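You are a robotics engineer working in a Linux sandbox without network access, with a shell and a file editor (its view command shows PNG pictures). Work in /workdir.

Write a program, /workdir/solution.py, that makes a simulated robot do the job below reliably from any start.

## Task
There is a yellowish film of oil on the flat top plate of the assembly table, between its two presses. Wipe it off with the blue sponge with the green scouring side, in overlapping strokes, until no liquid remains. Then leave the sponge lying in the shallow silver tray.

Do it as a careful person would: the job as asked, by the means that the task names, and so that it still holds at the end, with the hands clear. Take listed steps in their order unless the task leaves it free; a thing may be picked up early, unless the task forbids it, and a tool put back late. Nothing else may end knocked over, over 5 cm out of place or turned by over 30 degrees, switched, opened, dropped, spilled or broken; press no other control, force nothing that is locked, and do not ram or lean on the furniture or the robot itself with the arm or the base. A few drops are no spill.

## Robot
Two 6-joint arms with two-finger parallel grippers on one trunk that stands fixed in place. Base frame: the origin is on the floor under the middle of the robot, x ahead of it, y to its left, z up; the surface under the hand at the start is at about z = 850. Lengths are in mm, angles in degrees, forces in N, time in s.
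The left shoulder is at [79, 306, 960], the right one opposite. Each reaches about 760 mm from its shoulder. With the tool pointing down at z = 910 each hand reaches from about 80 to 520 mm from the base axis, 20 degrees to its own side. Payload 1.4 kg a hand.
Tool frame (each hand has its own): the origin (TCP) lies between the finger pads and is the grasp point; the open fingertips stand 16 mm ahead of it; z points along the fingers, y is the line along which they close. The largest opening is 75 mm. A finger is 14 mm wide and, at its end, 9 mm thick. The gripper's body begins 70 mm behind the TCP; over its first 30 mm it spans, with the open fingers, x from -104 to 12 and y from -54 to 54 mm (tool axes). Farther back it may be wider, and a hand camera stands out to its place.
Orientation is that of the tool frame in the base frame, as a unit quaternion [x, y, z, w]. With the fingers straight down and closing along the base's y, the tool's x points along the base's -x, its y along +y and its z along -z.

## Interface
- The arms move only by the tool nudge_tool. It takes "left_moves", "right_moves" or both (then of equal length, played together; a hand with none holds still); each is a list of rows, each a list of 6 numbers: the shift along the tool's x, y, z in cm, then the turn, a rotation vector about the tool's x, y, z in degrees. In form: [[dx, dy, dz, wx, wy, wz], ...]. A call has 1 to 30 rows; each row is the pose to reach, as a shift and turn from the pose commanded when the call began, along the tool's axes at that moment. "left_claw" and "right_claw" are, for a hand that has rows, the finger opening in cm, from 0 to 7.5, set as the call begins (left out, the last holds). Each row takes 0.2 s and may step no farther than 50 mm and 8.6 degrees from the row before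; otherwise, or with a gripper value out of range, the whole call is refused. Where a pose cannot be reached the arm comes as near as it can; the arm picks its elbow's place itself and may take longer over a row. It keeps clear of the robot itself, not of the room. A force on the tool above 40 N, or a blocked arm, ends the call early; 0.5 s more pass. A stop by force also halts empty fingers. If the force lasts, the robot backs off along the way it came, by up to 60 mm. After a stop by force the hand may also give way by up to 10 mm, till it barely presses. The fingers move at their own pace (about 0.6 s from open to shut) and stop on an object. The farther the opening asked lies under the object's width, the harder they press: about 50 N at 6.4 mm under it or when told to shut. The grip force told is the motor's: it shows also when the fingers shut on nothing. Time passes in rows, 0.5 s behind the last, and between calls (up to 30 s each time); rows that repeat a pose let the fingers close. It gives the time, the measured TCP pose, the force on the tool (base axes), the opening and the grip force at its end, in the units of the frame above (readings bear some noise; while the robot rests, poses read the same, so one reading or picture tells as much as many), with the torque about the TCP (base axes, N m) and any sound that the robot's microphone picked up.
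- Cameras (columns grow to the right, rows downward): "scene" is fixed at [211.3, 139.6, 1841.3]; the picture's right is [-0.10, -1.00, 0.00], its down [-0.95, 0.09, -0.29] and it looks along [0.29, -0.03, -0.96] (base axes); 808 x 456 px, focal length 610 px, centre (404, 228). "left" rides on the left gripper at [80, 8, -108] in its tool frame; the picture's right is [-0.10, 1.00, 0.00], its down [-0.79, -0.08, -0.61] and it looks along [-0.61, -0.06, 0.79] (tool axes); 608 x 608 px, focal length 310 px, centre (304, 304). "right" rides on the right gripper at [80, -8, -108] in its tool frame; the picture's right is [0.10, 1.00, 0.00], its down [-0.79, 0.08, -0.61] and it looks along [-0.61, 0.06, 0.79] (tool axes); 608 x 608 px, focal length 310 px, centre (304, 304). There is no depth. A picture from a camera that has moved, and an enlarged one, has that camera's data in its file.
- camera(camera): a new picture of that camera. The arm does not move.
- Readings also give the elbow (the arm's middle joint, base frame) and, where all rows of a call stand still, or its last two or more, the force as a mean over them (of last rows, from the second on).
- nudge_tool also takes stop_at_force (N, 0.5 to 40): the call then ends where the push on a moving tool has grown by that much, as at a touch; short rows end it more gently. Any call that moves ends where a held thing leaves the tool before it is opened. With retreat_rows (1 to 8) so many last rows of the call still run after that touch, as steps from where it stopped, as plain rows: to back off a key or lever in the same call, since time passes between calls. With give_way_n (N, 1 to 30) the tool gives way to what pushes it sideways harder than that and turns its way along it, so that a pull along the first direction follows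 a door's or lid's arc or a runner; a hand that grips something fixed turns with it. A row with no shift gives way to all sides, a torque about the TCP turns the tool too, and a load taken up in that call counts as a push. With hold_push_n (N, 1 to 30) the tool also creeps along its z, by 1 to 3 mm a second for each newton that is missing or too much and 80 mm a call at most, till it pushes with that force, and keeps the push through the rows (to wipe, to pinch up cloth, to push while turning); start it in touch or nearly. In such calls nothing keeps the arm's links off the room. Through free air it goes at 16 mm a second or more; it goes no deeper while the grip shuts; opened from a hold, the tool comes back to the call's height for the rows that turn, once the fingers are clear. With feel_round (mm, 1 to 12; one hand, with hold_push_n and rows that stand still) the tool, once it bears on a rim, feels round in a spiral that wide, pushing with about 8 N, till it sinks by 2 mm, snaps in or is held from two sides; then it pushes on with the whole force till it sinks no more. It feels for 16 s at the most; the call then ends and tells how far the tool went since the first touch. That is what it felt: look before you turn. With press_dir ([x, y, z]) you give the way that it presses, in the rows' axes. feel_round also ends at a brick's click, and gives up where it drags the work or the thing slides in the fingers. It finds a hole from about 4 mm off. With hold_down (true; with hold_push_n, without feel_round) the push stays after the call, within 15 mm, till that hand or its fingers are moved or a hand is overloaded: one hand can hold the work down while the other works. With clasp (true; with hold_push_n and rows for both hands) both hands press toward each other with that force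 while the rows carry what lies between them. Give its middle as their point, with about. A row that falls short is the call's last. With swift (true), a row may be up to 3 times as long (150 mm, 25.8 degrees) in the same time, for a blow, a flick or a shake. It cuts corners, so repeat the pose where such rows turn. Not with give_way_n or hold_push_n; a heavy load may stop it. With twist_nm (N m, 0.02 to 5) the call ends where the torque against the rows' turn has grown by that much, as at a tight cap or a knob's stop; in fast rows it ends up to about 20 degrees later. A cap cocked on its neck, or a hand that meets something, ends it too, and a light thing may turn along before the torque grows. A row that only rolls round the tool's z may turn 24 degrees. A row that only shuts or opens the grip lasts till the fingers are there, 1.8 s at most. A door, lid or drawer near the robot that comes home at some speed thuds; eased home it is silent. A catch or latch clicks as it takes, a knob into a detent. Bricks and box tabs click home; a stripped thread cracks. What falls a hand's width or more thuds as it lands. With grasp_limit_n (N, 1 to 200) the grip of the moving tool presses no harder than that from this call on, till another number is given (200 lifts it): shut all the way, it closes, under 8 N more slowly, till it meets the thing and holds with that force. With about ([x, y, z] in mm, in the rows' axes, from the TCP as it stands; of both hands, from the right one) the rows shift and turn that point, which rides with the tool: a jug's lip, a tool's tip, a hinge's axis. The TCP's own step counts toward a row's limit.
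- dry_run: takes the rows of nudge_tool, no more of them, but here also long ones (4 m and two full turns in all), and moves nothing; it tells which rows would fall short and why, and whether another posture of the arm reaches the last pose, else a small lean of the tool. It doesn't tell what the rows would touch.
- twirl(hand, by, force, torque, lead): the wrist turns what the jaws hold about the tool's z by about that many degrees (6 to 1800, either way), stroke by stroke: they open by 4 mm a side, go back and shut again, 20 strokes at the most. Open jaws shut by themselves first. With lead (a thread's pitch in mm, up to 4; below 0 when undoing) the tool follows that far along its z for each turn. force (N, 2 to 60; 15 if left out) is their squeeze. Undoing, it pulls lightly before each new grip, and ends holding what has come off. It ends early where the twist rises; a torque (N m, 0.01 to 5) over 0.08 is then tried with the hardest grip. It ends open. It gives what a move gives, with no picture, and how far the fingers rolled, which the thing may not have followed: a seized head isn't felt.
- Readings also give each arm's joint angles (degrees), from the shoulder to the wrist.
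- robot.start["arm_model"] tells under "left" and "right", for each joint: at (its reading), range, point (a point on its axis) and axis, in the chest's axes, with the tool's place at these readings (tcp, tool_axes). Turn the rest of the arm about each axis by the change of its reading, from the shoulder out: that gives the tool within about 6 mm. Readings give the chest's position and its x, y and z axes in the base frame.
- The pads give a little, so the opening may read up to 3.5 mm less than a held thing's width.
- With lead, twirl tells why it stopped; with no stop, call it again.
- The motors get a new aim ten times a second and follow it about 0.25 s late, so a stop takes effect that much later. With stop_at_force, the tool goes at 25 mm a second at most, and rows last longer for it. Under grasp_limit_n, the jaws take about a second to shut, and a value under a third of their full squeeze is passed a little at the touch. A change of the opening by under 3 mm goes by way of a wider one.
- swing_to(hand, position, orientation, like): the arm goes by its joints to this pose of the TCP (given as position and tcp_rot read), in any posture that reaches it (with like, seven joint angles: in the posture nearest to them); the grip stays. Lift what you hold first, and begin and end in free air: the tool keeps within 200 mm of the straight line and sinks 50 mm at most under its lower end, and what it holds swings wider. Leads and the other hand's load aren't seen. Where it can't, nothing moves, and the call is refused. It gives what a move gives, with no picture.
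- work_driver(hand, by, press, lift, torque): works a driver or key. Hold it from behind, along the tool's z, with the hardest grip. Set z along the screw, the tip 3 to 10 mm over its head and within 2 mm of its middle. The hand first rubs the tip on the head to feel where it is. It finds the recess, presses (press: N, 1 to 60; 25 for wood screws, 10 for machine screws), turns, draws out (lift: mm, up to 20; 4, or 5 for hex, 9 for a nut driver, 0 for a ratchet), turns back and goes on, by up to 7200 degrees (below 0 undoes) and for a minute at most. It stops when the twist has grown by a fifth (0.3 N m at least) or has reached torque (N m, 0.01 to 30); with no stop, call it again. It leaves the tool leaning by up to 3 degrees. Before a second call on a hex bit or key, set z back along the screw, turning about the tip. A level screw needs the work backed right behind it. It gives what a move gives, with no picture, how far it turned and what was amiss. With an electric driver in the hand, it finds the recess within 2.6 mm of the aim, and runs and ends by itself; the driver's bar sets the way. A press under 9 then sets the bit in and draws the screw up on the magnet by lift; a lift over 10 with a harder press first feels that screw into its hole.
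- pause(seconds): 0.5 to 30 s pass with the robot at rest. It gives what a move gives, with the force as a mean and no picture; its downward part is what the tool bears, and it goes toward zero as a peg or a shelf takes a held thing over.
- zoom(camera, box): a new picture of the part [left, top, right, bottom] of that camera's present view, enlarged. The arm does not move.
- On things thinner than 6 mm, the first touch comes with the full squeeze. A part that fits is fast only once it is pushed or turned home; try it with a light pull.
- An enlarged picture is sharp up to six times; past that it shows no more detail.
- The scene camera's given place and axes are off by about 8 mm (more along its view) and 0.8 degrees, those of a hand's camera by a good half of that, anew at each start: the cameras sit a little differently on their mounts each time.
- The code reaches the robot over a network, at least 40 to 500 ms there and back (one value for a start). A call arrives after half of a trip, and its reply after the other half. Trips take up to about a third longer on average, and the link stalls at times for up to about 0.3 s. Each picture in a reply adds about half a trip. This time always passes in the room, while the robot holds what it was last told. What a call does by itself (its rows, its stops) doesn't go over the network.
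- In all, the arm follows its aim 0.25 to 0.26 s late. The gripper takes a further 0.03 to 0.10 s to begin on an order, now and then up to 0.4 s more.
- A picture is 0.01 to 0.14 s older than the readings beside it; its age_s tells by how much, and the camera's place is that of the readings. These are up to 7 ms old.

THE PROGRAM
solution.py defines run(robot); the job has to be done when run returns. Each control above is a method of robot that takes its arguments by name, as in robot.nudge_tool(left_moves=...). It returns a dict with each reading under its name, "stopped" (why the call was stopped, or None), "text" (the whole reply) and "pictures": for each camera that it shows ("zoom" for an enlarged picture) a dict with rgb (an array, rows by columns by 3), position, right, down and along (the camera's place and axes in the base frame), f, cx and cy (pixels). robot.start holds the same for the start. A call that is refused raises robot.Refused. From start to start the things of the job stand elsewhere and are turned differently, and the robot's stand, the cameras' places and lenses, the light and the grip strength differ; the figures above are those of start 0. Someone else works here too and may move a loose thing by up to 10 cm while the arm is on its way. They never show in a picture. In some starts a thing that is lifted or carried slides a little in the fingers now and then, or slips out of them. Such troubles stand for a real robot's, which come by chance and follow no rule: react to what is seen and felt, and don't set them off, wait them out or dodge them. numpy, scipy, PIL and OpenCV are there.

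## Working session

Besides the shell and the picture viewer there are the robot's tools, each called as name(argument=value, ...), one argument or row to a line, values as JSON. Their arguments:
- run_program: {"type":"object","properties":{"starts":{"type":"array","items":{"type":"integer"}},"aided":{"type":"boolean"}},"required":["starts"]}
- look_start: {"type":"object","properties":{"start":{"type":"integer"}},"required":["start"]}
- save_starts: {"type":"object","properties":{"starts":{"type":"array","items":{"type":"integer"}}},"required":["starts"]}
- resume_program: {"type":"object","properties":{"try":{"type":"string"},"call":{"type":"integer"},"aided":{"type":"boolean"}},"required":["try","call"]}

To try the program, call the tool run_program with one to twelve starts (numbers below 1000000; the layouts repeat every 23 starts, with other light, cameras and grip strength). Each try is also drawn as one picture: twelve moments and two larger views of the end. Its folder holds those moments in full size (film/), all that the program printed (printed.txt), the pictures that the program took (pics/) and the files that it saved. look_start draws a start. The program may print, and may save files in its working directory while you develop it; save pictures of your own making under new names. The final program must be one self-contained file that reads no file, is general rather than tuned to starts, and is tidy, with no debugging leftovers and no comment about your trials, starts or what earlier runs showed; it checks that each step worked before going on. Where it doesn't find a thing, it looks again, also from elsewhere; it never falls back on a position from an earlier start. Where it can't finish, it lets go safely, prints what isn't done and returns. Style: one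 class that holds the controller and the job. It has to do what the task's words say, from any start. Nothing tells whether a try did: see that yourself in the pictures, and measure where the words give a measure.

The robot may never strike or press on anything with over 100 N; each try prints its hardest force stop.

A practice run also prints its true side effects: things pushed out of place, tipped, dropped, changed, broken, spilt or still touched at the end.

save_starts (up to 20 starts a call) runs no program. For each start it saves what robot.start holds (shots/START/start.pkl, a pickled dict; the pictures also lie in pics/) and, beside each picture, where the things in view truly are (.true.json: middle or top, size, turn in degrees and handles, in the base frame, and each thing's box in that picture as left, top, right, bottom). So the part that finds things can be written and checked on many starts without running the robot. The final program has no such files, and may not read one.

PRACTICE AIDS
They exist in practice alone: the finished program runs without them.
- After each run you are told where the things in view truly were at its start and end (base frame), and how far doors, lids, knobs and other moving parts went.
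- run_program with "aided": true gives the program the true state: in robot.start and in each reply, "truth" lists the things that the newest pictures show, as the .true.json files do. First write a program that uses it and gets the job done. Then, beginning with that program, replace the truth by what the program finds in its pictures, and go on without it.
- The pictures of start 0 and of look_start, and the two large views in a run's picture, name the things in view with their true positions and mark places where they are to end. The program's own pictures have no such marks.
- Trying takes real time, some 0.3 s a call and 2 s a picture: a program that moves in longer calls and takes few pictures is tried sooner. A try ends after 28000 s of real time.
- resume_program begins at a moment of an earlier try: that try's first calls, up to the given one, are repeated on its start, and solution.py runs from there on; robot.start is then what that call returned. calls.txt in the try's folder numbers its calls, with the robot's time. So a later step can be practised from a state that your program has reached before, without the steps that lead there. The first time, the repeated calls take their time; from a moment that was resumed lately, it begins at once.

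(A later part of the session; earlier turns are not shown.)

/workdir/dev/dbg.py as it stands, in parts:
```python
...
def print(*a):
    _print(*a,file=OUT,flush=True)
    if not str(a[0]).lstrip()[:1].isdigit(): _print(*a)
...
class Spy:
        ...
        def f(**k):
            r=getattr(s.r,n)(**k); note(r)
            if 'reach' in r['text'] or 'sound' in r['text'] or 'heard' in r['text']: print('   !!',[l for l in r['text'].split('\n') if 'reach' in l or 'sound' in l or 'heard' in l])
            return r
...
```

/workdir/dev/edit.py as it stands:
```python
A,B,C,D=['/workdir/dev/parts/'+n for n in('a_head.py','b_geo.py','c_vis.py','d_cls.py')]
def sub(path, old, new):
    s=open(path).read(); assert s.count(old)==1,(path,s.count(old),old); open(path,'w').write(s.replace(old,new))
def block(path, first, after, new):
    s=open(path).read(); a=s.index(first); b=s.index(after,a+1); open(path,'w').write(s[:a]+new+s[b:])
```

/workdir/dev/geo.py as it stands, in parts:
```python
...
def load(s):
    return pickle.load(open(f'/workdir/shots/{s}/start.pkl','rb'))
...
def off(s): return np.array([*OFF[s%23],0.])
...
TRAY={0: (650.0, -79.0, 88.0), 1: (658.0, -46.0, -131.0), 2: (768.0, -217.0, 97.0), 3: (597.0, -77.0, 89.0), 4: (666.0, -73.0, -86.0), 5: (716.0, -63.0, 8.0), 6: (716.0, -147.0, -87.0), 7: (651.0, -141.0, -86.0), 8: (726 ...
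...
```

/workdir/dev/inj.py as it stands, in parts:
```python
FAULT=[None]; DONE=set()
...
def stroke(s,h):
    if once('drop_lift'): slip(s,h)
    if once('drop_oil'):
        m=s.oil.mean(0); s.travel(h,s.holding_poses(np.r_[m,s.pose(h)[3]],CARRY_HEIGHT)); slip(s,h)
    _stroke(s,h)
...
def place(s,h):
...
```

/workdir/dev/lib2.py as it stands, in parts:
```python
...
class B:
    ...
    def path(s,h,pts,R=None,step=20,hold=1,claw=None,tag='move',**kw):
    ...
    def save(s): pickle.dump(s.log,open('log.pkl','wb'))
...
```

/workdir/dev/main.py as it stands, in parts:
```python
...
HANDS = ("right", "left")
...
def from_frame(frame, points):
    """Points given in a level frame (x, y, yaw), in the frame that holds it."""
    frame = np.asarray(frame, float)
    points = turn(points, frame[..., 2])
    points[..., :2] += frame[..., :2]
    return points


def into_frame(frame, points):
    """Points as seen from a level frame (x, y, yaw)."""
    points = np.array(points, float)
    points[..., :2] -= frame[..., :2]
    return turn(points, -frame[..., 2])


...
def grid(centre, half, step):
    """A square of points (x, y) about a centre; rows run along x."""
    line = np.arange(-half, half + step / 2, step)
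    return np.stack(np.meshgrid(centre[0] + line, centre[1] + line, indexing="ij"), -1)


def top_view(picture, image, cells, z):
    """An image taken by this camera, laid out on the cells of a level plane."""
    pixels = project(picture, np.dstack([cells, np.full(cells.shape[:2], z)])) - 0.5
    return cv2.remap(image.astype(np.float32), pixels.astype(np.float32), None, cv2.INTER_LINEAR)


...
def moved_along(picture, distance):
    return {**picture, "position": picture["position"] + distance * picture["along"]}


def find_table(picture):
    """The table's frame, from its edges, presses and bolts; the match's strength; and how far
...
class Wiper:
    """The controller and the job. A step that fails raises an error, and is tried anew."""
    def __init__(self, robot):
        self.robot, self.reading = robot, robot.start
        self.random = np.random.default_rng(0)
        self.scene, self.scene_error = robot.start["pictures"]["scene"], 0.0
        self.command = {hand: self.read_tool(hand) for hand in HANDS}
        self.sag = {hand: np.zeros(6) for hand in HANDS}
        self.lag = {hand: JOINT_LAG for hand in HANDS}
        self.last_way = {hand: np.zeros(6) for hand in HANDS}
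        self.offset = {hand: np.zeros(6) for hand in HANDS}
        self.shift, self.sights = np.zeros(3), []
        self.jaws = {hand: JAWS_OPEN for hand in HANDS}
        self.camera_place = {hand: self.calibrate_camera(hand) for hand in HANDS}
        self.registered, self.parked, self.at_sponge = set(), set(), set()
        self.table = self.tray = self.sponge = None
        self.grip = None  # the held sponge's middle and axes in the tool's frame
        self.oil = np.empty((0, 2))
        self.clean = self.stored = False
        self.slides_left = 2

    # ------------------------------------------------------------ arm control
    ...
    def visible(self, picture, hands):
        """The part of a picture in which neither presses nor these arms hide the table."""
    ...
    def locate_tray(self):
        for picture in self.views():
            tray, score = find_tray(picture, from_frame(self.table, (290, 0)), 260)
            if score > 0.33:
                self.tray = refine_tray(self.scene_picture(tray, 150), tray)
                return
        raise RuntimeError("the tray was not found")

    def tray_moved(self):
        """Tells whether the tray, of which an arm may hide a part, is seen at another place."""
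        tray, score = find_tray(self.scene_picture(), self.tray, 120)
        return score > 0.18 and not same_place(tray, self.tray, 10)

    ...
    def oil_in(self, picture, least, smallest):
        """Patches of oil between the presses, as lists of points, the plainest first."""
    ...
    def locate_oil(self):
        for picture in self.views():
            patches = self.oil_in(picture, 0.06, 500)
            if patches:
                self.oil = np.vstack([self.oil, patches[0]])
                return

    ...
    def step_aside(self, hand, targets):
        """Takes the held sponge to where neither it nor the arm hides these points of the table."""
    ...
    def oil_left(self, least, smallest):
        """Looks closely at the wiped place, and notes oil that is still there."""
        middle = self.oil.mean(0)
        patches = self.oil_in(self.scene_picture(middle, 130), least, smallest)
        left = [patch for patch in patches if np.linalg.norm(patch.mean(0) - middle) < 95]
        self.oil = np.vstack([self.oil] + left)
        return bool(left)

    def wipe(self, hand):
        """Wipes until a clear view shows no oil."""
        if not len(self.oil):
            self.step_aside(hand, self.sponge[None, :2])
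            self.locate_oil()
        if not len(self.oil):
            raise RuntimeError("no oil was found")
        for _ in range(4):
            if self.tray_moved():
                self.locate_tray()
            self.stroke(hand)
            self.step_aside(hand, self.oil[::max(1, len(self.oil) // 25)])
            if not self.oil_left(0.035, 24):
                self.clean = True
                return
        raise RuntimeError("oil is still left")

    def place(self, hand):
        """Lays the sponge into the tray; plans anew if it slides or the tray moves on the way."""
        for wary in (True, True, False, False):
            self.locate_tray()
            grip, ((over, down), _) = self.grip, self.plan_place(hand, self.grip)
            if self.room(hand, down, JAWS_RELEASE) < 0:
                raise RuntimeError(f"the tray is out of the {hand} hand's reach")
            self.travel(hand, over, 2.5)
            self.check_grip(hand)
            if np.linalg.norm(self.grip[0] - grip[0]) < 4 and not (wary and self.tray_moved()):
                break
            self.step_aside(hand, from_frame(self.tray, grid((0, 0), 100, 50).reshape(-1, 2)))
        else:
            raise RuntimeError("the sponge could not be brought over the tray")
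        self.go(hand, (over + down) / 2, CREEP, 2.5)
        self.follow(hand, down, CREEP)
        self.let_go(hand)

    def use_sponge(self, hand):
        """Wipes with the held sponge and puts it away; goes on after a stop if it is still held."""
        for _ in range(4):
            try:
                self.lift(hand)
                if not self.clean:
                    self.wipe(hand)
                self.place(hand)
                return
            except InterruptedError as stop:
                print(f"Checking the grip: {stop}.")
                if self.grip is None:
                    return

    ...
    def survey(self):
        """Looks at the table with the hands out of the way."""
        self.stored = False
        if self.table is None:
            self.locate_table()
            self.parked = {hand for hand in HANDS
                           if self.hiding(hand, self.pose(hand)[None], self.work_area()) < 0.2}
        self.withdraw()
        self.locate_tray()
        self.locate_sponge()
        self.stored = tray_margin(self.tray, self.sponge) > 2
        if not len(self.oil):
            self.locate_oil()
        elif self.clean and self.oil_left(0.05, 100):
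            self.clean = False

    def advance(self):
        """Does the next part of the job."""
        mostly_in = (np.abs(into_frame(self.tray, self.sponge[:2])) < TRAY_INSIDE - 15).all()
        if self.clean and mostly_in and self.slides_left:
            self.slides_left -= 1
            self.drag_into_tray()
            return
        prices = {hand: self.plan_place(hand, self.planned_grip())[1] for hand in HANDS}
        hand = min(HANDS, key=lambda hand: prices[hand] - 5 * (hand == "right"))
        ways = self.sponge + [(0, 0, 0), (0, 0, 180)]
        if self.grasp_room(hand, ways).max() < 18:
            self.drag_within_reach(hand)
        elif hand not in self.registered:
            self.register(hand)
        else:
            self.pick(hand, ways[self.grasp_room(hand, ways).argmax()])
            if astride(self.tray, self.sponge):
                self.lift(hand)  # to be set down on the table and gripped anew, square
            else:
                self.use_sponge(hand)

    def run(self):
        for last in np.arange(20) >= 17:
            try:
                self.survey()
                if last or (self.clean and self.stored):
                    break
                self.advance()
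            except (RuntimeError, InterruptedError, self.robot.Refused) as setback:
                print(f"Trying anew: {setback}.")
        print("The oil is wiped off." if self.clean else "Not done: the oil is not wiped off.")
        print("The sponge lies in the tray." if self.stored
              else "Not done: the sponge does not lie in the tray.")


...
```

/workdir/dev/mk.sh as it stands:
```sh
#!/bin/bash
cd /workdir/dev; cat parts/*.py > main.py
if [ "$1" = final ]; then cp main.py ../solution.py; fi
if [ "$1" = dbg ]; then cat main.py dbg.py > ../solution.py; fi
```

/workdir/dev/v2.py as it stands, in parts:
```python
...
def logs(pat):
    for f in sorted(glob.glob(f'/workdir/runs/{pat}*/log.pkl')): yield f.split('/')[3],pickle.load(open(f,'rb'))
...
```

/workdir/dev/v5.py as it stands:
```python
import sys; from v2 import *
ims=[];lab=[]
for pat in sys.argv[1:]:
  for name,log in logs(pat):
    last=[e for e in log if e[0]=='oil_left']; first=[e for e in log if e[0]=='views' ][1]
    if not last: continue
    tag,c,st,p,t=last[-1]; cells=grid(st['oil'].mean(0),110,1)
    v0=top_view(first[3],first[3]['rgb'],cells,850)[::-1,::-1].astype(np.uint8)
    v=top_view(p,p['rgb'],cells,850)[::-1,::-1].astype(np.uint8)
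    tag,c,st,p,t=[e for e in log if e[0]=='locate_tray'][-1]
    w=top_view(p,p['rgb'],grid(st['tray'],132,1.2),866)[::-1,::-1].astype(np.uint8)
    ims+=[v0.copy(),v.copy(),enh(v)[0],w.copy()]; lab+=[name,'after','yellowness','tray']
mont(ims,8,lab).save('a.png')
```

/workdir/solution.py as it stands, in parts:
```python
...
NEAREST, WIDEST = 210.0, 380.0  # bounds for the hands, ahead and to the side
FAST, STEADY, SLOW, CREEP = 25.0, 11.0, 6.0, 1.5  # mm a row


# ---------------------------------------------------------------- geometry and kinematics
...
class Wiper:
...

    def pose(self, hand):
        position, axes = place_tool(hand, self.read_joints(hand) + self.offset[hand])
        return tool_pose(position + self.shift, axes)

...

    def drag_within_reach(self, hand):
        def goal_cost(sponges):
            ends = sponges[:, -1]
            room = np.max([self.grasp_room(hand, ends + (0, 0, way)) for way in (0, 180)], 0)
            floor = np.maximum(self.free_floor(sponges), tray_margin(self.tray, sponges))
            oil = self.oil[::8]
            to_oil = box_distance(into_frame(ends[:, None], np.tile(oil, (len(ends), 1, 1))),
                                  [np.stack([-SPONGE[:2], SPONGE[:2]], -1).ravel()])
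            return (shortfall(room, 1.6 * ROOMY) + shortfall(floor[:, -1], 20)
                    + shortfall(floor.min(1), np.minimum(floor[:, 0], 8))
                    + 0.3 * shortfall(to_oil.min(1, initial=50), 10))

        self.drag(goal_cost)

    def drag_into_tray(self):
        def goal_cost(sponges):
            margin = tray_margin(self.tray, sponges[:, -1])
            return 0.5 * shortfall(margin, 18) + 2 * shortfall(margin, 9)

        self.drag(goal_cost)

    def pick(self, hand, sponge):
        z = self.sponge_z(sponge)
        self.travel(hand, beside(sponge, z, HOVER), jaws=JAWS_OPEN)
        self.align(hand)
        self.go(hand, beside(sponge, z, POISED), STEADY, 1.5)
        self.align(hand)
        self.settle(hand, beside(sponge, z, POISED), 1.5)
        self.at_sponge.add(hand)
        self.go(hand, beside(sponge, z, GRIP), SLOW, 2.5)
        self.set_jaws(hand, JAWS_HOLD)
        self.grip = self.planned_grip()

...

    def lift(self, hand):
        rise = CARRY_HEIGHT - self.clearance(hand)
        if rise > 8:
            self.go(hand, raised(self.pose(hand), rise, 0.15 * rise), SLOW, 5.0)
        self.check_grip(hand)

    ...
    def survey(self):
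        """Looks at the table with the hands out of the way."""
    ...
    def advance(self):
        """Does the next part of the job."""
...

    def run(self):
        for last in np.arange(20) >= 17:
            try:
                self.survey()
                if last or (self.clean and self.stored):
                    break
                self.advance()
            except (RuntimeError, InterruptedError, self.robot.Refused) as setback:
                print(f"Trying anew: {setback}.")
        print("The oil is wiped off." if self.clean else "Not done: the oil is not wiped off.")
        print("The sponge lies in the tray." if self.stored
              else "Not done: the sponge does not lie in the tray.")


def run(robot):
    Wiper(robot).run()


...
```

```bash
cd /workdir/dev; python3 v5.py 034; for d in ../runs/034_*; do echo $d $(grep -c ' stroke ' $d/dbg.txt) strokes; grep -h -E 'oil_in|!!|Trying' $d/dbg.txt | cut -c1-160; done
```

```text
../runs/034_start923 1 strokes
  0.0  oil_in   [(4340, array([464.4,  13.7]))]
196.4  oil_in   [] view 1.00
231.9  oil_in   [] view 1.00
../runs/034_start925 1 strokes
 17.6  oil_in   [(4532, array([ 413.6, -135.1]))]
171.0  oil_in   [] view 1.00
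206.5  oil_in   [] view 1.00
../runs/034_start927 1 strokes
 15.3  oil_in   [(3532, array([500.9, -38.8]))]
131.4  oil_in   [(108, array([505.8, 138.5]))] view 1.00
169.2  oil_in   [] view 1.00
../runs/034_start928 1 strokes
 20.3  oil_in   [(3544, array([ 434.9, -112.9]))]
155.4  oil_in   [] view 1.00
203.6  oil_in   [] view 1.00
../runs/034_start931 1 strokes
 12.4  oil_in   [(4420, array([556.3, -80.7])), (1040, array([ 504.4, -267.3]))]
172.2  oil_in   [] view 1.00
223.8  oil_in   [] view 1.00
../runs/034_start934 1 strokes
  0.0  oil_in   [(4420, array([519.1,  27.7]))]
223.1  oil_in   [] view 1.00
265.6  oil_in   [] view 1.00
../runs/034_start939 1 strokes
 23.1  oil_in   [(3452, array([463.4, -30.3]))]
189.1  oil_in   [] view 1.00
258.5  oil_in   [] view 1.00
../runs/034_start940 1 strokes
  0.0  oil_in   [(3560, array([426. ,  74.1]))]
192.7  oil_in   [] view 1.00
245.5  oil_in   [] view 1.00
```

View /workdir/dev/a.png

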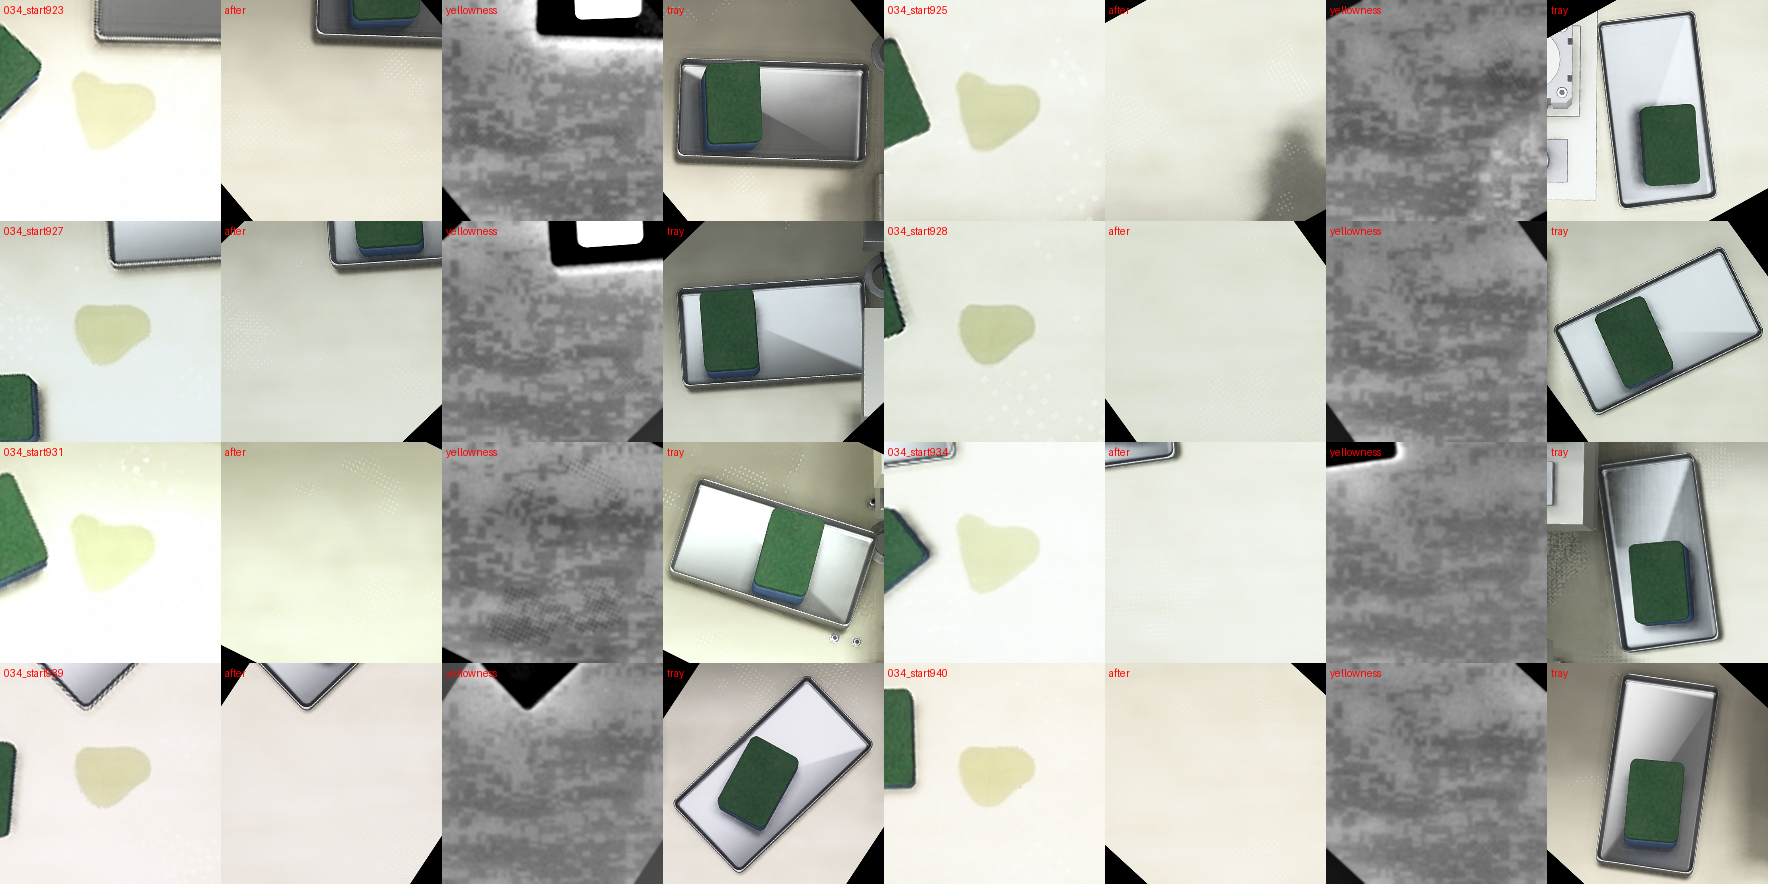

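```bash
cd /workdir/dev; cat v2.py; cat > t14.py <<'EOF'
import geo,glob,os,sys; from main import *
import main
from PIL import Image
np.set_printoptions(precision=2,suppress=True,linewidth=190)
class Fake:
    Refused=ValueError
    def __init__(s,n): s.start=geo.load(n)
last={}
fo=main.find_oil
def spy(picture,cells,bare,least):
    o,y=fo(picture,cells,bare,least); last.update(o=o,y=y,cells=cells); return o,y
main.find_oil=spy
S=sorted(int(os.path.basename(d)) for d in glob.glob('/workdir/shots/*') if os.path.exists(d+'/start.pkl'))
for s in S[int(sys.argv[1])::2]:
    w=Wiper(Fake(s)); p=w.scene; p['seen']=np.ones((456,808)); f,sc,d=find_table(p); w.table,w.scene_error=f,d
    p=moved_along(p,d); T=np.array(geo.TRAY[s%23]); o=geo.off(s)[:2]+[350,-40]; w.tray=np.r_[from_frame(f,T[:2]-o),T[2]+f[2]]
    p['seen']=w.visible(p,HANDS); w.oil_in(p,0.06,500)
    L,n=ndimage.label(last['o']); out=[]
    for k in range(1,n+1):
        m=L==k
        if 4*m.sum()>=300: out.append((4*last['y'][m].sum(),4*m.sum(),np.median(last['y'][m]),into_frame(f,last['cells'][m].mean(0))))
    out.sort(key=lambda x:-x[0]); print(s,' | '.join('%.0f %d %.2f (%.0f,%.0f)'%(a,b,c,*d) for a,b,c,d in out),flush=True)
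EOF
(OMP_NUM_THREADS=1 python3 t14.py 0 > o1.txt 2>&1 &  OMP_NUM_THREADS=1 python3 t14.py 1 > o2.txt 2>&1; wait); cat o1.txt o2.txt | grep '|'; echo; cat o1.txt o2.txt | sort -k4,4n | head -8
python3 - <<'EOF'
from v2 import *
import main
for name,log in logs('034'):
    if '931' not in name: continue
    e=[e for e in log if e[0]=='views']
    print([ (x[0],x[2]['time']) for x in log][:8])
    tag,c,st,p,t=e[2]
    w=Wiper.__new__(Wiper); w.table=st['table']; w.tray=st['tray']
    cells=grid(from_frame(w.table,(200,0)),220,2)
    fo=main.find_oil; last={}
    def spy(picture,cells,bare,least):
        o,y=fo(picture,cells,bare,least); last.update(o=o,y=y,bare=bare); return o,y
    main.find_oil=spy
    P=w.oil_in(p,0.06,500)
    L,n=ndimage.label(last['o'])
    for k in range(1,n+1):
        m=L==k
        if m.sum()>50: print(4*last['y'][m].sum(),4*m.sum(),np.median(last['y'][m]))
    v=top_view(p,p['rgb'],cells,850).astype(np.uint8); y=np.clip(100+600*last['y'],0,255).astype(np.uint8)*last['bare']; y=np.dstack([y,y,y]); y[last['o']]=(255,200,0)
    Image.fromarray(cv2.resize(np.hstack([v[::-1,::-1],y[::-1,::-1]]),None,fx=3,fy=3,interpolation=0)).save('a.png')
EOF
```

```text
import sys,glob,pickle; from main import *; from mont import mont
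def enh(rgb):
    f=np.log(cv2.GaussianBlur(rgb.astype(np.float32),(0,0),1.2)+10); y=f@[.3,.7,-1]; g=f.mean(2)
    a=np.clip(128+(y-cv2.GaussianBlur(y,(0,0),40))*2500,0,255); b=np.clip(128+(g-cv2.GaussianBlur(g,(0,0),12))*3000,0,255)
    return [np.dstack([x]*3).astype(np.uint8) for x in(a,b)]
def logs(pat):
    for f in sorted(glob.glob(f'/workdir/runs/{pat}*/log.pkl')): yield f.split('/')[3],pickle.load(open(f,'rb'))
if __name__=='__main__':
    ims=[];lab=[]
    for pat in sys.argv[1:]:
      for name,log in logs(pat):
        for tag,c,st,p,t in log:
            if tag=='oil_left':
                cells=grid(st['oil'].mean(0),110,.75); v=top_view(p,p['rgb'],cells,850)[::-1,::-1].astype(np.uint8)
                ims+=[v.copy()]+enh(v); lab+=[name,'','']
    mont(ims,6,lab).save('a.png')
20 508 3348 0.17 (124,12) | 23 324 0.07 (107,-193)
30 611 3432 0.19 (124,9) | 123 1300 0.09 (63,-161)
70043 161 1428 0.12 (120,26) | 106 1024 0.10 (91,187)
3 606 4308 0.15 (124,12) | 25 332 0.07 (55,-171)
9 714 3708 0.21 (118,9) | 42 420 0.10 (105,177)
70024 631 3476 0.20 (123,10) | 47 516 0.09 (24,-103) | 41 456 0.09 (76,179) | 33 352 0.09 (18,-141)
70046 968 4636 0.23 (122,11) | 59 724 0.08 (90,-138)

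70043 161 1428 0.12 (120,26) | 106 1024 0.10 (91,187)
31 204 1644 0.13 (122,26)
70045 381 3072 0.13 (126,9)
70049 531 4212 0.13 (120,14)
13 422 3300 0.14 (125,12)
14 570 4240 0.14 (119,13)
17 424 3308 0.14 (123,9)
18 534 4168 0.14 (122,11)
[('locate_table', 0.0), ('views', 12.4), ('locate_tray', 12.4), ('views', 12.4), ('locate_sponge', 12.4), ('views', 12.4), ('sight', 30.7), ('views', 43.4)]
23.937448755899975 256 0.09155363241831391
100.87007417043016 1040 0.099265906016032
23.53399714152009 284 0.08313579559326101
747.2769967651352 4420 0.1809074878692627Traceback (most recent call last):
  File "<stdin>", line 20, in <module>
NameError: name 'Image' is not defined. Did you mean: 'ndimage'?
```

View /workdir/dev/a.png

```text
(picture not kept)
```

```bash
cd /workdir/dev; sed -i 's/w.oil_in(p,0.06,500)/w.oil_in(p,0.08,500)/' t14.py; (OMP_NUM_THREADS=1 python3 t14.py 0 > o1.txt 2>&1 &  OMP_NUM_THREADS=1 python3 t14.py 1 > o2.txt 2>&1; wait); cat o1.txt o2.txt | grep '|'; echo; cat o1.txt o2.txt | sort -k3,3n | head -14
python3 - <<'EOF'
from v2 import *
from PIL import Image
import main
for name,log in logs('034'):
    if '931' not in name: continue
    e=[e for e in log if e[0]=='views']
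    tag,c,st,p,t=e[2]
    w=Wiper.__new__(Wiper); w.table=st['table']; w.tray=st['tray']
    cells=grid(from_frame(w.table,(200,0)),220,2)
    fo=main.find_oil; last={}
    def spy(picture,cells,bare,least):
        o,y=fo(picture,cells,bare,least); last.update(o=o,y=y,bare=bare); return o,y
    main.find_oil=spy
    print([4*len(x) for x in w.oil_in(p,0.08,200)])
    P=w.oil_in(p,0.06,500)
    v=top_view(p,p['rgb'],cells,850).astype(np.uint8); y=np.clip(100+600*last['y'],0,255).astype(np.uint8)*last['bare']; y=np.dstack([y,y,y]); y[last['o']]=(255,200,0)
    Image.fromarray(cv2.resize(np.hstack([v[::-1,::-1],y[::-1,::-1]]),None,fx=3,fy=3,interpolation=0)).save('a.png')
EOF
```

```text
30 602 3288 0.19 (124,9) | 86 840 0.10 (62,-160)
70043 149 1256 0.12 (121,26) | 70 624 0.11 (85,187)

70020 135 820 0.18 (123,36)
70043 149 1256 0.12 (121,26) | 70 624 0.11 (85,187)
31 194 1492 0.14 (122,26)
70040 227 1524 0.16 (126,33)
8 289 1804 0.17 (116,24)
70066 325 2088 0.16 (115,22)
28 333 2220 0.16 (116,26)
5 397 2492 0.17 (123,26)
70060 444 2632 0.18 (119,17)
70063 374 2752 0.14 (121,21)
51 410 2784 0.15 (122,21)
70067 435 2792 0.16 (121,9)
70045 362 2804 0.13 (127,9)
2 443 2872 0.16 (120,14)
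[4184, 608]
```

View /workdir/dev/a.png

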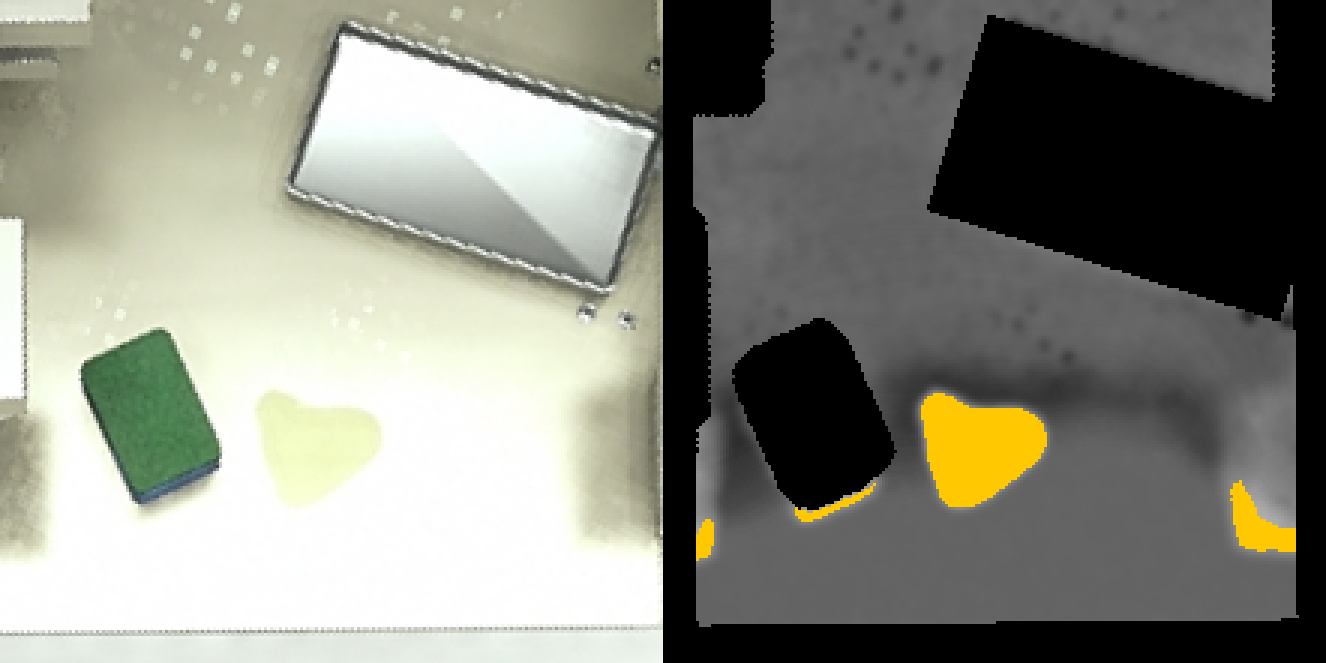

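```bash
cd /workdir/dev; python3 - <<'EOF'
from edit import *
sub(D,'''        self.slides_left = 2
''','''        self.passes_left, self.slides_left = 6, 2
''')
sub(D,'self.oil_in(picture, 0.06, 500)','self.oil_in(picture, 0.07, 1200)')
block(D,'    def wipe(self, hand):','    def place(self, hand):','''    def wiping_over(self):
        """Whether the oil is gone, or what is left is a mark that wiping does not remove."""
        return self.clean or not self.passes_left

    def wipe(self, hand):
        """Wipes until a clear view shows no oil."""
        if not len(self.oil):
            self.step_aside(hand, self.sponge[None, :2])
            self.locate_oil()
        if not len(self.oil):
            raise RuntimeError("no oil was found")
        while not self.wiping_over():
            if self.tray_moved():
                self.locate_tray()
            self.stroke(hand)
            self.passes_left -= 1
            self.step_aside(hand, self.oil[::max(1, len(self.oil) // 25)])
            self.clean = not self.oil_left(0.035, 24)

''')
sub(D,'''                if not self.clean:
                    self.wipe(hand)
''','''                self.wipe(hand)
''')
sub(D,'''        elif self.clean and self.oil_left(0.05, 100):
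            self.clean = False
''','''        elif self.wiping_over():
            self.clean = not self.oil_left(0.05, 100)
''')
sub(D,'if self.clean and mostly_in and self.slides_left:','if self.wiping_over() and mostly_in and self.slides_left:')
sub(D,'if last or (self.clean and self.stored):','if last or (self.wiping_over() and self.stored):')
EOF
./mk.sh; cat inj.py; cat mkinj.py
```

```text
FAULT=[None]; DONE=set()
def once(k):
    if FAULT[0]==k and k not in DONE: DONE.add(k); print('FAULT',k); return True
def slip(s,h):
    j=[solve_arm(h,*s.command[h])[0]]*4
    s.send(h,j,JAWS_OPEN)
    p=s.pose(h); s.follow(h,p+20*RISE,SLOW); s.set_jaws(h,JAWS_HOLD)
    raise InterruptedError('injected slip')
_stroke=Wiper.stroke
def stroke(s,h):
    if once('drop_lift'): slip(s,h)
    if once('drop_oil'):
        m=s.oil.mean(0); s.travel(h,s.holding_poses(np.r_[m,s.pose(h)[3]],CARRY_HEIGHT)); slip(s,h)
    _stroke(s,h)
Wiper.stroke=stroke
_place=Wiper.place
def place(s,h):
    for k,back in(('drop_rim',55),('drop_rim2',25),('drop_rim3',85),('drop_rim4',65),('drop_rim5',110)):
        if once(k):
            over=s.plan_place(h,s.grip)[0][0]; over[:2]+=turn([-back,0],over[3]); s.travel(h,over); slip(s,h)
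    if once('shift_tray'):
        f=s.locate_tray
        def g(): f(); s.tray=s.tray+(-50,45,15); del s.locate_tray
        s.locate_tray=g
    _place(s,h)
Wiper.place=place
_pick=Wiper.pick
def pick(s,h,sp):
    if once('shift_sponge'): d=np.array([20,-60,-15]); s.sponge=s.sponge+d; sp=sp+d
    _pick(s,h,sp)
Wiper.pick=pick
_views=Wiper.views
def views(s):
    import inspect
    caller=inspect.stack()[1].function
    for i,p in enumerate(_views(s)):
        if FAULT[0]=='blind' and i<2 and (caller,i) not in DONE and caller in('locate_sponge','locate_oil'): DONE.add((caller,i)); print('FAULT blind',caller,i); continue
        yield p
Wiper.views=views
_run=run
def run(robot):
    FAULT[0]=TABLE.get(tuple(robot.start['right_position'])); _run(robot)
_send=Wiper.send
def send(s,h,j,jaws=None):
    import inspect
    callers=[f.function for f in inspect.stack()[1:7]]
    for k,where in(('stop_stroke','stroke'),('stop_place','place')):
        if where in callers and len(j)>14 and 'travel' not in callers[:3] + ['']*(where=='place') and once(k) or (k=='stop_place' and where in callers and len(j)>12 and once(k)):
            _send(s,h,j[:len(j)//2],jaws); s.reset(h); print('  after reset',s.reading['stopped'],s.reading[h+'_opening']); raise InterruptedError('injected stop')
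    _send(s,h,j,jaws)
Wiper.send=send
import sys,pickle,subprocess
subprocess.run(['./mk.sh','dbg'])
T={tuple(pickle.load(open(f'/workdir/shots/{a.split(":")[0]}/start.pkl','rb'))['right_position']):a.split(':')[1] for a in sys.argv[1:]}
open('../solution.py','a').write(open('inj.py').read()+'TABLE=%r\n'%T)
```

```bash
cd /workdir/dev; cat >> inj.py <<'EOF'
_oil_left=Wiper.oil_left
def oil_left(s,least,smallest):
    out=_oil_left(s,least,smallest)
    return out or (FAULT[0]=='ghost' and smallest<50)
Wiper.oil_left=oil_left
EOF
python3 mkinj.py 7:ghost 13:drop_oil 10:blind 12:drop_rim; tail -1 ../solution.py
```

```text
TABLE={(306.6, -300.0, 884.4): 'ghost', (486.9, -189.4, 881.8): 'drop_oil', (303.5, -300.3, 884.1): 'blind', (485.0, -191.7, 879.9): 'drop_rim'}
```

run_program(
  starts=[7,13,10,12],
  aided=true,
)

```text
start 7: the program ran to its end; ended at 386 s after 139 calls; force stops 0; side effects: none; picture: runs/035_start7/film.png
truly, at the start (base frame, mm): sponge middle [437.0, 88.0, 866.0]; weighing tray top [651.0, -141.0, 854.0], turned -86.0 degrees; weighing tray middle [651.0, -141.0, 858.0], turned -86.0 degrees
truly, at the end (base frame, mm): sponge middle [646.0, -90.0, 870.0]; weighing tray top [651.0, -141.0, 854.0], turned -86.0 degrees
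truly, parts that move: left press ram slides from 0 (shut) to 50 (open) mm: 0 at the start, 0 to 0 on the way, 0 at the end; right press ram slides from 0 (shut) to 50 (open) mm: 0 at the start, 0 to 0 on the way, 0 at the end
The oil is wiped off.
The sponge lies in the tray.

start 13: the program ran to its end; ended at 290 s after 114 calls; force stops 0; side effects: none; picture: runs/035_start13/film.png
truly, at the start (base frame, mm): sponge middle [341.0, 118.0, 866.0]; weighing tray top [675.0, -93.0, 854.0], turned -122.0 degrees; weighing tray middle [675.0, -93.0, 858.0], turned -122.0 degrees; right press ram middle [728.0, -286.0, 948.0], slid to 0.0 (shut 0.0, open 50.0)
truly, at the end (base frame, mm): sponge middle [672.0, -100.0, 870.0]; weighing tray top [675.0, -93.0, 854.0], turned -122.0 degrees
truly, parts that move: right press ram slides from 0 (shut) to 50 (open) mm: 0 at the start, 0 to 0 on the way, 0 at the end; left press ram slides from 0 (shut) to 50 (open) mm: 0 at the start, 0 to 0 on the way, 0 at the end
FAULT drop_oil
Checking the grip: injected slip.
Trying anew: the sponge is not between the fingers.
The oil is wiped off.
The sponge lies in the tray.

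start 10: the program ran to its end; ended at 339 s after 124 calls; force stops 0; side effects: none; picture: runs/035_start10/film.png
truly, at the start (base frame, mm): sponge middle [543.0, 105.0, 866.0]; weighing tray top [701.0, -157.0, 854.0], turned -128.0 degrees; weighing tray middle [701.0, -157.0, 858.0], turned -128.0 degrees
truly, at the end (base frame, mm): sponge middle [725.0, -123.0, 870.0]; weighing tray top [701.0, -157.0, 854.0], turned -128.0 degrees
truly, parts that move: left press ram slides from 0 (shut) to 50 (open) mm: 0 at the start, 0 to 0 on the way, 0 at the end; right press ram slides from 0 (shut) to 50 (open) mm: 0 at the start, 0 to 0 on the way, 0 at the end
FAULT blind locate_sponge 0
FAULT blind locate_sponge 1
FAULT blind locate_oil 0
FAULT blind locate_oil 1
The oil is wiped off.
The sponge lies in the tray.

start 12: the program ran to its end; ended at 245 s after 95 calls; force stops 0; side effects: none; picture: runs/035_start12/film.png
truly, at the start (base frame, mm): sponge middle [566.0, 61.0, 866.0]; weighing tray top [676.0, -123.0, 854.0], turned 37.0 degrees; weighing tray middle [676.0, -123.0, 858.0], turned 37.0 degrees; right press ram middle [778.0, -286.0, 948.0], slid to 0.0 (shut 0.0, open 50.0)
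truly, at the end (base frame, mm): sponge middle [648.0, -129.0, 870.0]; weighing tray top [676.0, -123.0, 854.0], turned 37.0 degrees
truly, parts that move: right press ram slides from 0 (shut) to 50 (open) mm: 0 at the start, 0 to 0 on the way, 0 at the end; left press ram slides from 0 (shut) to 50 (open) mm: 0 at the start, 0 to 0 on the way, 0 at the end
FAULT drop_rim
Checking the grip: injected slip.
Trying anew: the sponge is not between the fingers.
The oil is wiped off.
The sponge lies in the tray.
```

```bash
cd /workdir/dev; python3 v5.py 035; for d in ../runs/035_*; do echo $d $(grep -c ' stroke ' $d/dbg.txt) passes; grep -h -E 'oil_in|!!|Trying' $d/dbg.txt | cut -c1-160; done
```

```text
../runs/035_start10 2 passes
 51.0  oil_in   []
 72.6  oil_in   [(2768, array([511.3, -38.3]))]
242.2  oil_in   [(28, array([468.7, -64.2]))] view 1.00
292.1  oil_in   [] view 1.00
337.3  oil_in   [] view 1.00
../runs/035_start12 1 passes
 20.7  oil_in   [(3484, array([455.4, -27.4]))]
205.1  oil_in   [] view 1.00
Trying anew: the sponge is not between the fingers.
243.5  oil_in   [] view 1.00
../runs/035_start13 1 passes
 21.4  oil_in   [(3156, array([433.1, -32.6]))]
Trying anew: the sponge is not between the fingers.
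239.8  oil_in   [] view 1.00
288.1  oil_in   [] view 1.00
../runs/035_start7 6 passes
  0.0  oil_in   [(3280, array([533.9, -26. ]))]
110.4  oil_in   [] view 1.00
155.3  oil_in   [] view 1.00
201.5  oil_in   [] view 1.00
246.5  oil_in   [] view 1.00
292.2  oil_in   [] view 1.00
342.4  oil_in   [] view 1.00
383.6  oil_in   [] view 1.00
```

View /workdir/dev/a.png

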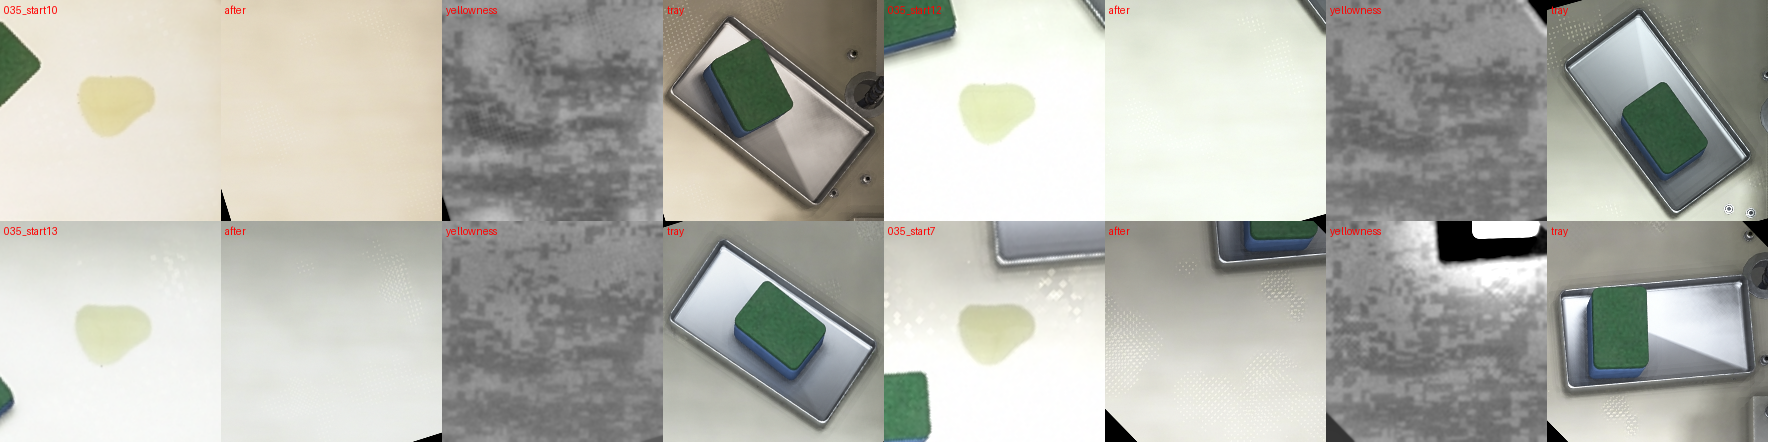

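```bash
cd /workdir/dev; python3 v2.py 035_start10
```

```text
(no output)
```

View /workdir/dev/a.png

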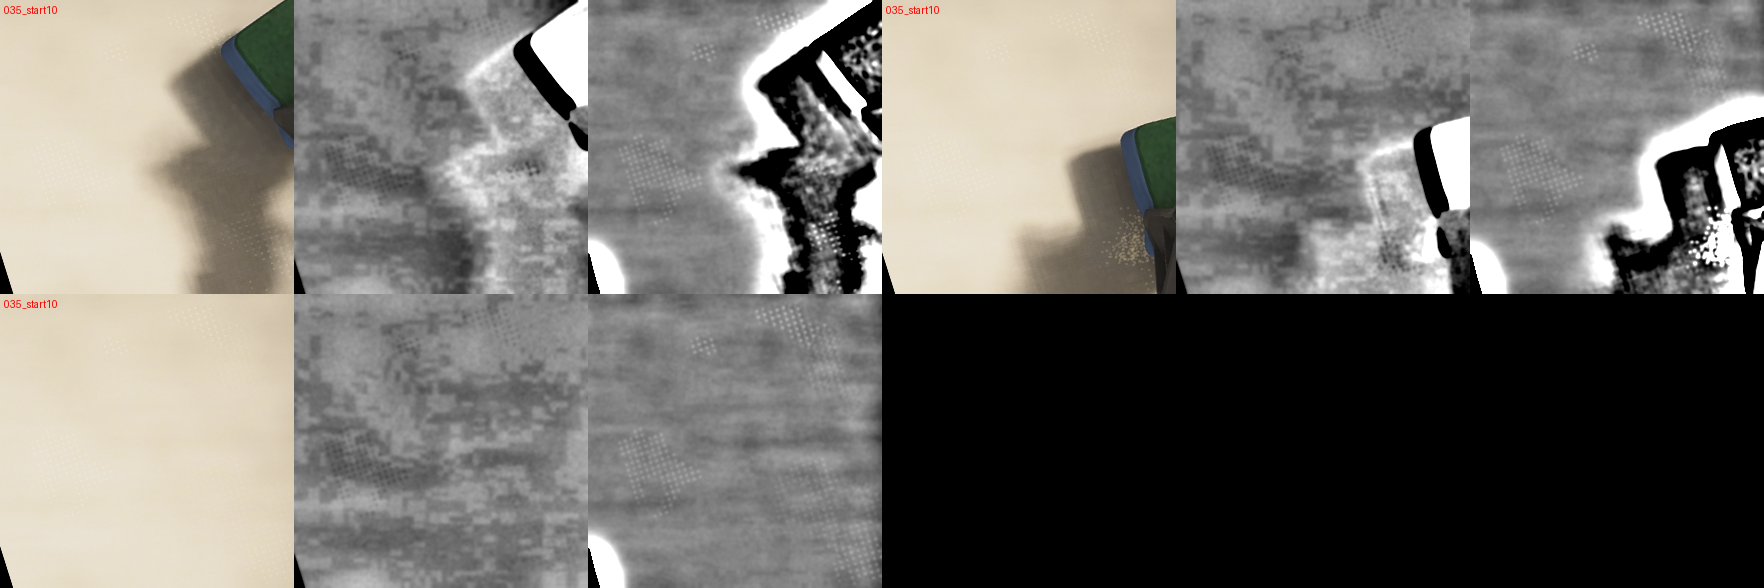

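```bash
cd /workdir/dev; python3 - <<'EOF'
from edit import *
block(D,'    def run(self):','        print("The oil is wiped off."','''    def run(self):
        """Looks and acts by turns; once the steps are used up, it only puts the hands away."""
        for step in range(MOST_STEPS + 3):
            try:
                self.survey()
                if step >= MOST_STEPS or (self.wiping_over() and self.stored):
                    break
                self.advance()
            except (RuntimeError, InterruptedError, ValueError, self.robot.Refused) as setback:
                print(f"Trying anew: {setback}.")
''')
sub(D,'self.passes_left, self.slides_left = 6, 2','self.passes_left, self.slides_left = MOST_PASSES, MOST_SLIDES')
sub(A,'''FAST, STEADY, SLOW, CREEP = 25.0, 11.0, 6.0, 1.5  # mm a row
''','''FAST, STEADY, SLOW, CREEP = 25.0, 11.0, 6.0, 1.5  # mm a row
MOST_STEPS, MOST_PASSES, MOST_SLIDES = 17, 6, 2
''')
sub(D,'''    def pose(self, hand):
''','''    def pose(self, hand):
        """The tool's pose in the scene's frame, corrected for the errors of the readings."""
''')
sub(D,'''    def pick(self, hand, sponge):
''','''    def pick(self, hand, sponge):
        """Grips the near end of a sponge (x, y, heading), with two looks on the way down."""
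''')
sub(D,'''    def lift(self, hand):
''','''    def lift(self, hand):
        """Raises the sponge to carrying height and checks that it has come along."""
''')
sub(D,'''    def drag_within_reach(self, hand):
''','''    def drag_within_reach(self, hand):
        """Draws the sponge to where this hand can grip it, off the oil."""
''')
sub(D,'''    def drag_into_tray(self):
''','''    def drag_into_tray(self):
        """Slides a sponge that leans on the rim down into the tray."""
''')
EOF
./mk.sh final; cd ..; awk 'length>100' solution.py; python3 -c "import ast;ast.parse(open('solution.py').read())"; grep -n -E 'open\(|pickle|truth|TODO|start [0-9]|trial|debug' solution.py; grep -n '#' solution.py | cut -c1-130; md5sum solution.py; tail -45 solution.py; cd dev; python3 t2.py 0 19
```

```text
19:# The assembly table. Its frame has the origin on the front edge, midway between the presses.
23:PRESS_TOPS = [  # x from, x to, y from, y to
38:# The loose things, as half sizes.
43:SPONGE_PINCH = 0.011  # how much its end narrows for each mm that the fingers press in
44:SPONGE_TIPPING = 30.0  # how far friction shifts the bearing point of a sponge drawn by its top
49:LEANING_Z = 860.0  # the mean height of the underside of a sponge that leans on the rim
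51:# The arms.
56:JOINT_LOW = np.array([-146.0, -86.0, 31.0, -86.0, 4.0, -116.0])  # keeps the elbow bent
58:JOINT_SPARE = 1.8  # how far a command may go beyond these
61:JOINT_STIFFNESS = np.radians([80e3, 80e3, 80e3, 10e3, 10e3, 10e3])  # N mm per degree
62:JOINT_LAG = np.array([0.28, 0.8, 0.75, 0.7, 0.5, 0.35])  # how far friction holds a joint back
63:JOINT_DOUBT = np.array([0.6, 0.6, 0.6, 2.5, 2.5, 2.5])  # how far a joint's reading may be off
66:FINGER_BALLS = np.array(  # x, y of an open finger, z, radius
74:FINGERTIP_OUTLINES = [  # in the right hand's picture: apex; rows under it with left and right edge
78:# The job. Offsets are from the sponge's middle: ahead, to the left, up.
79:TOOL_TILT = 44.0  # leaning forward gives the reach and keeps the hand under the presses' tops
87:STROKE_OVERRUN = np.array([-10.0, 48.0])  # of the sponge's middle beyond the oil: ahead, sideways
90:NEAREST, WIDEST = 210.0, 380.0  # bounds for the hands, ahead and to the side
91:FAST, STEADY, SLOW, CREEP = 25.0, 11.0, 6.0, 1.5  # mm a row
95:# ---------------------------------------------------------------- geometry and kinematics
315:# ---------------------------------------------------------------- pictures
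558:        self.grip = None  # the held sponge's middle and axes in the tool's frame
563:    # ------------------------------------------------------------ arm control
681:    # ------------------------------------------------------------ planning
913:    # ------------------------------------------------------------ looking
1125:    # ------------------------------------------------------------ the job
1355:                self.lift(hand)  # to be set down on the table and gripped anew, square
802f34f51fa6742b9d2ecc1730b39434  solution.py
        self.locate_sponge()
        self.stored = tray_margin(self.tray, self.sponge) > 2
        if not len(self.oil):
            self.locate_oil()
        elif self.wiping_over():
            self.clean = not self.oil_left(0.05, 100)

    def advance(self):
        """Does the next part of the job."""
        mostly_in = (np.abs(into_frame(self.tray, self.sponge[:2])) < TRAY_INSIDE - 15).all()
        if self.wiping_over() and mostly_in and self.slides_left:
            self.slides_left -= 1
            self.drag_into_tray()
            return
        prices = {hand: self.plan_place(hand, self.planned_grip())[1] for hand in HANDS}
        hand = min(HANDS, key=lambda hand: prices[hand] - 5 * (hand == "right"))
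        ways = self.sponge + [(0, 0, 0), (0, 0, 180)]
        if self.grasp_room(hand, ways).max() < 18:
            self.drag_within_reach(hand)
        elif hand not in self.registered:
            self.register(hand)
        else:
            self.pick(hand, ways[self.grasp_room(hand, ways).argmax()])
            if astride(self.tray, self.sponge):
                self.lift(hand)  # to be set down on the table and gripped anew, square
            else:
                self.use_sponge(hand)

    def run(self):
        """Looks and acts by turns; once the steps are used up, it only puts the hands away."""
        for step in range(MOST_STEPS + 3):
            try:
                self.survey()
                if step >= MOST_STEPS or (self.wiping_over() and self.stored):
                    break
                self.advance()
            except (RuntimeError, InterruptedError, ValueError, self.robot.Refused) as setback:
                print(f"Trying anew: {setback}.")
        print("The oil is wiped off." if self.clean else "Not done: the oil is not wiped off.")
        print("The sponge lies in the tray." if self.stored
              else "Not done: the sponge does not lie in the tray.")


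def run(robot):
    Wiper(robot).run()
J3 [36. 38.] gap -0  0 r price   4/  6 margin 21 room [25. 25.] ang [ 82. -16.   2.] | grasp  32  | strokes head -0 n 20 len [42. 42. 17. 42. 42. 42. 42. 17. 42. 42.] room 31 | 2.0s
J3 [49. 50.] gap -0 19 l price   5/  0 margin 23 room [34. 28.] ang [-47.   0.   0.] | grasp -17 drag r 3 room 33 from [448.  97.  75.  50.] at [9. 4.] by [-36. -49.  13.] J3 85 | strokes head -60 n 20 len [ 9. 26. 18. 26. 26. 30. 26. 18. 26.  9.] room 13 | 5.3s
```

```bash
python3 -c "
import random; random.seed(5)
for L in (range(0,23,2),list(range(1,23,2))+[19]): print([23*random.randrange(4000,43000)+l for l in L])"
```

```text
[477020, 632410, 890932, 135706, 793853, 467393, 170166, 328431, 262653, 652413, 799040, 463679]
[665920, 911608, 245691, 957106, 467829, 111768, 418682, 707219, 513285, 366455, 679027, 332576]
```

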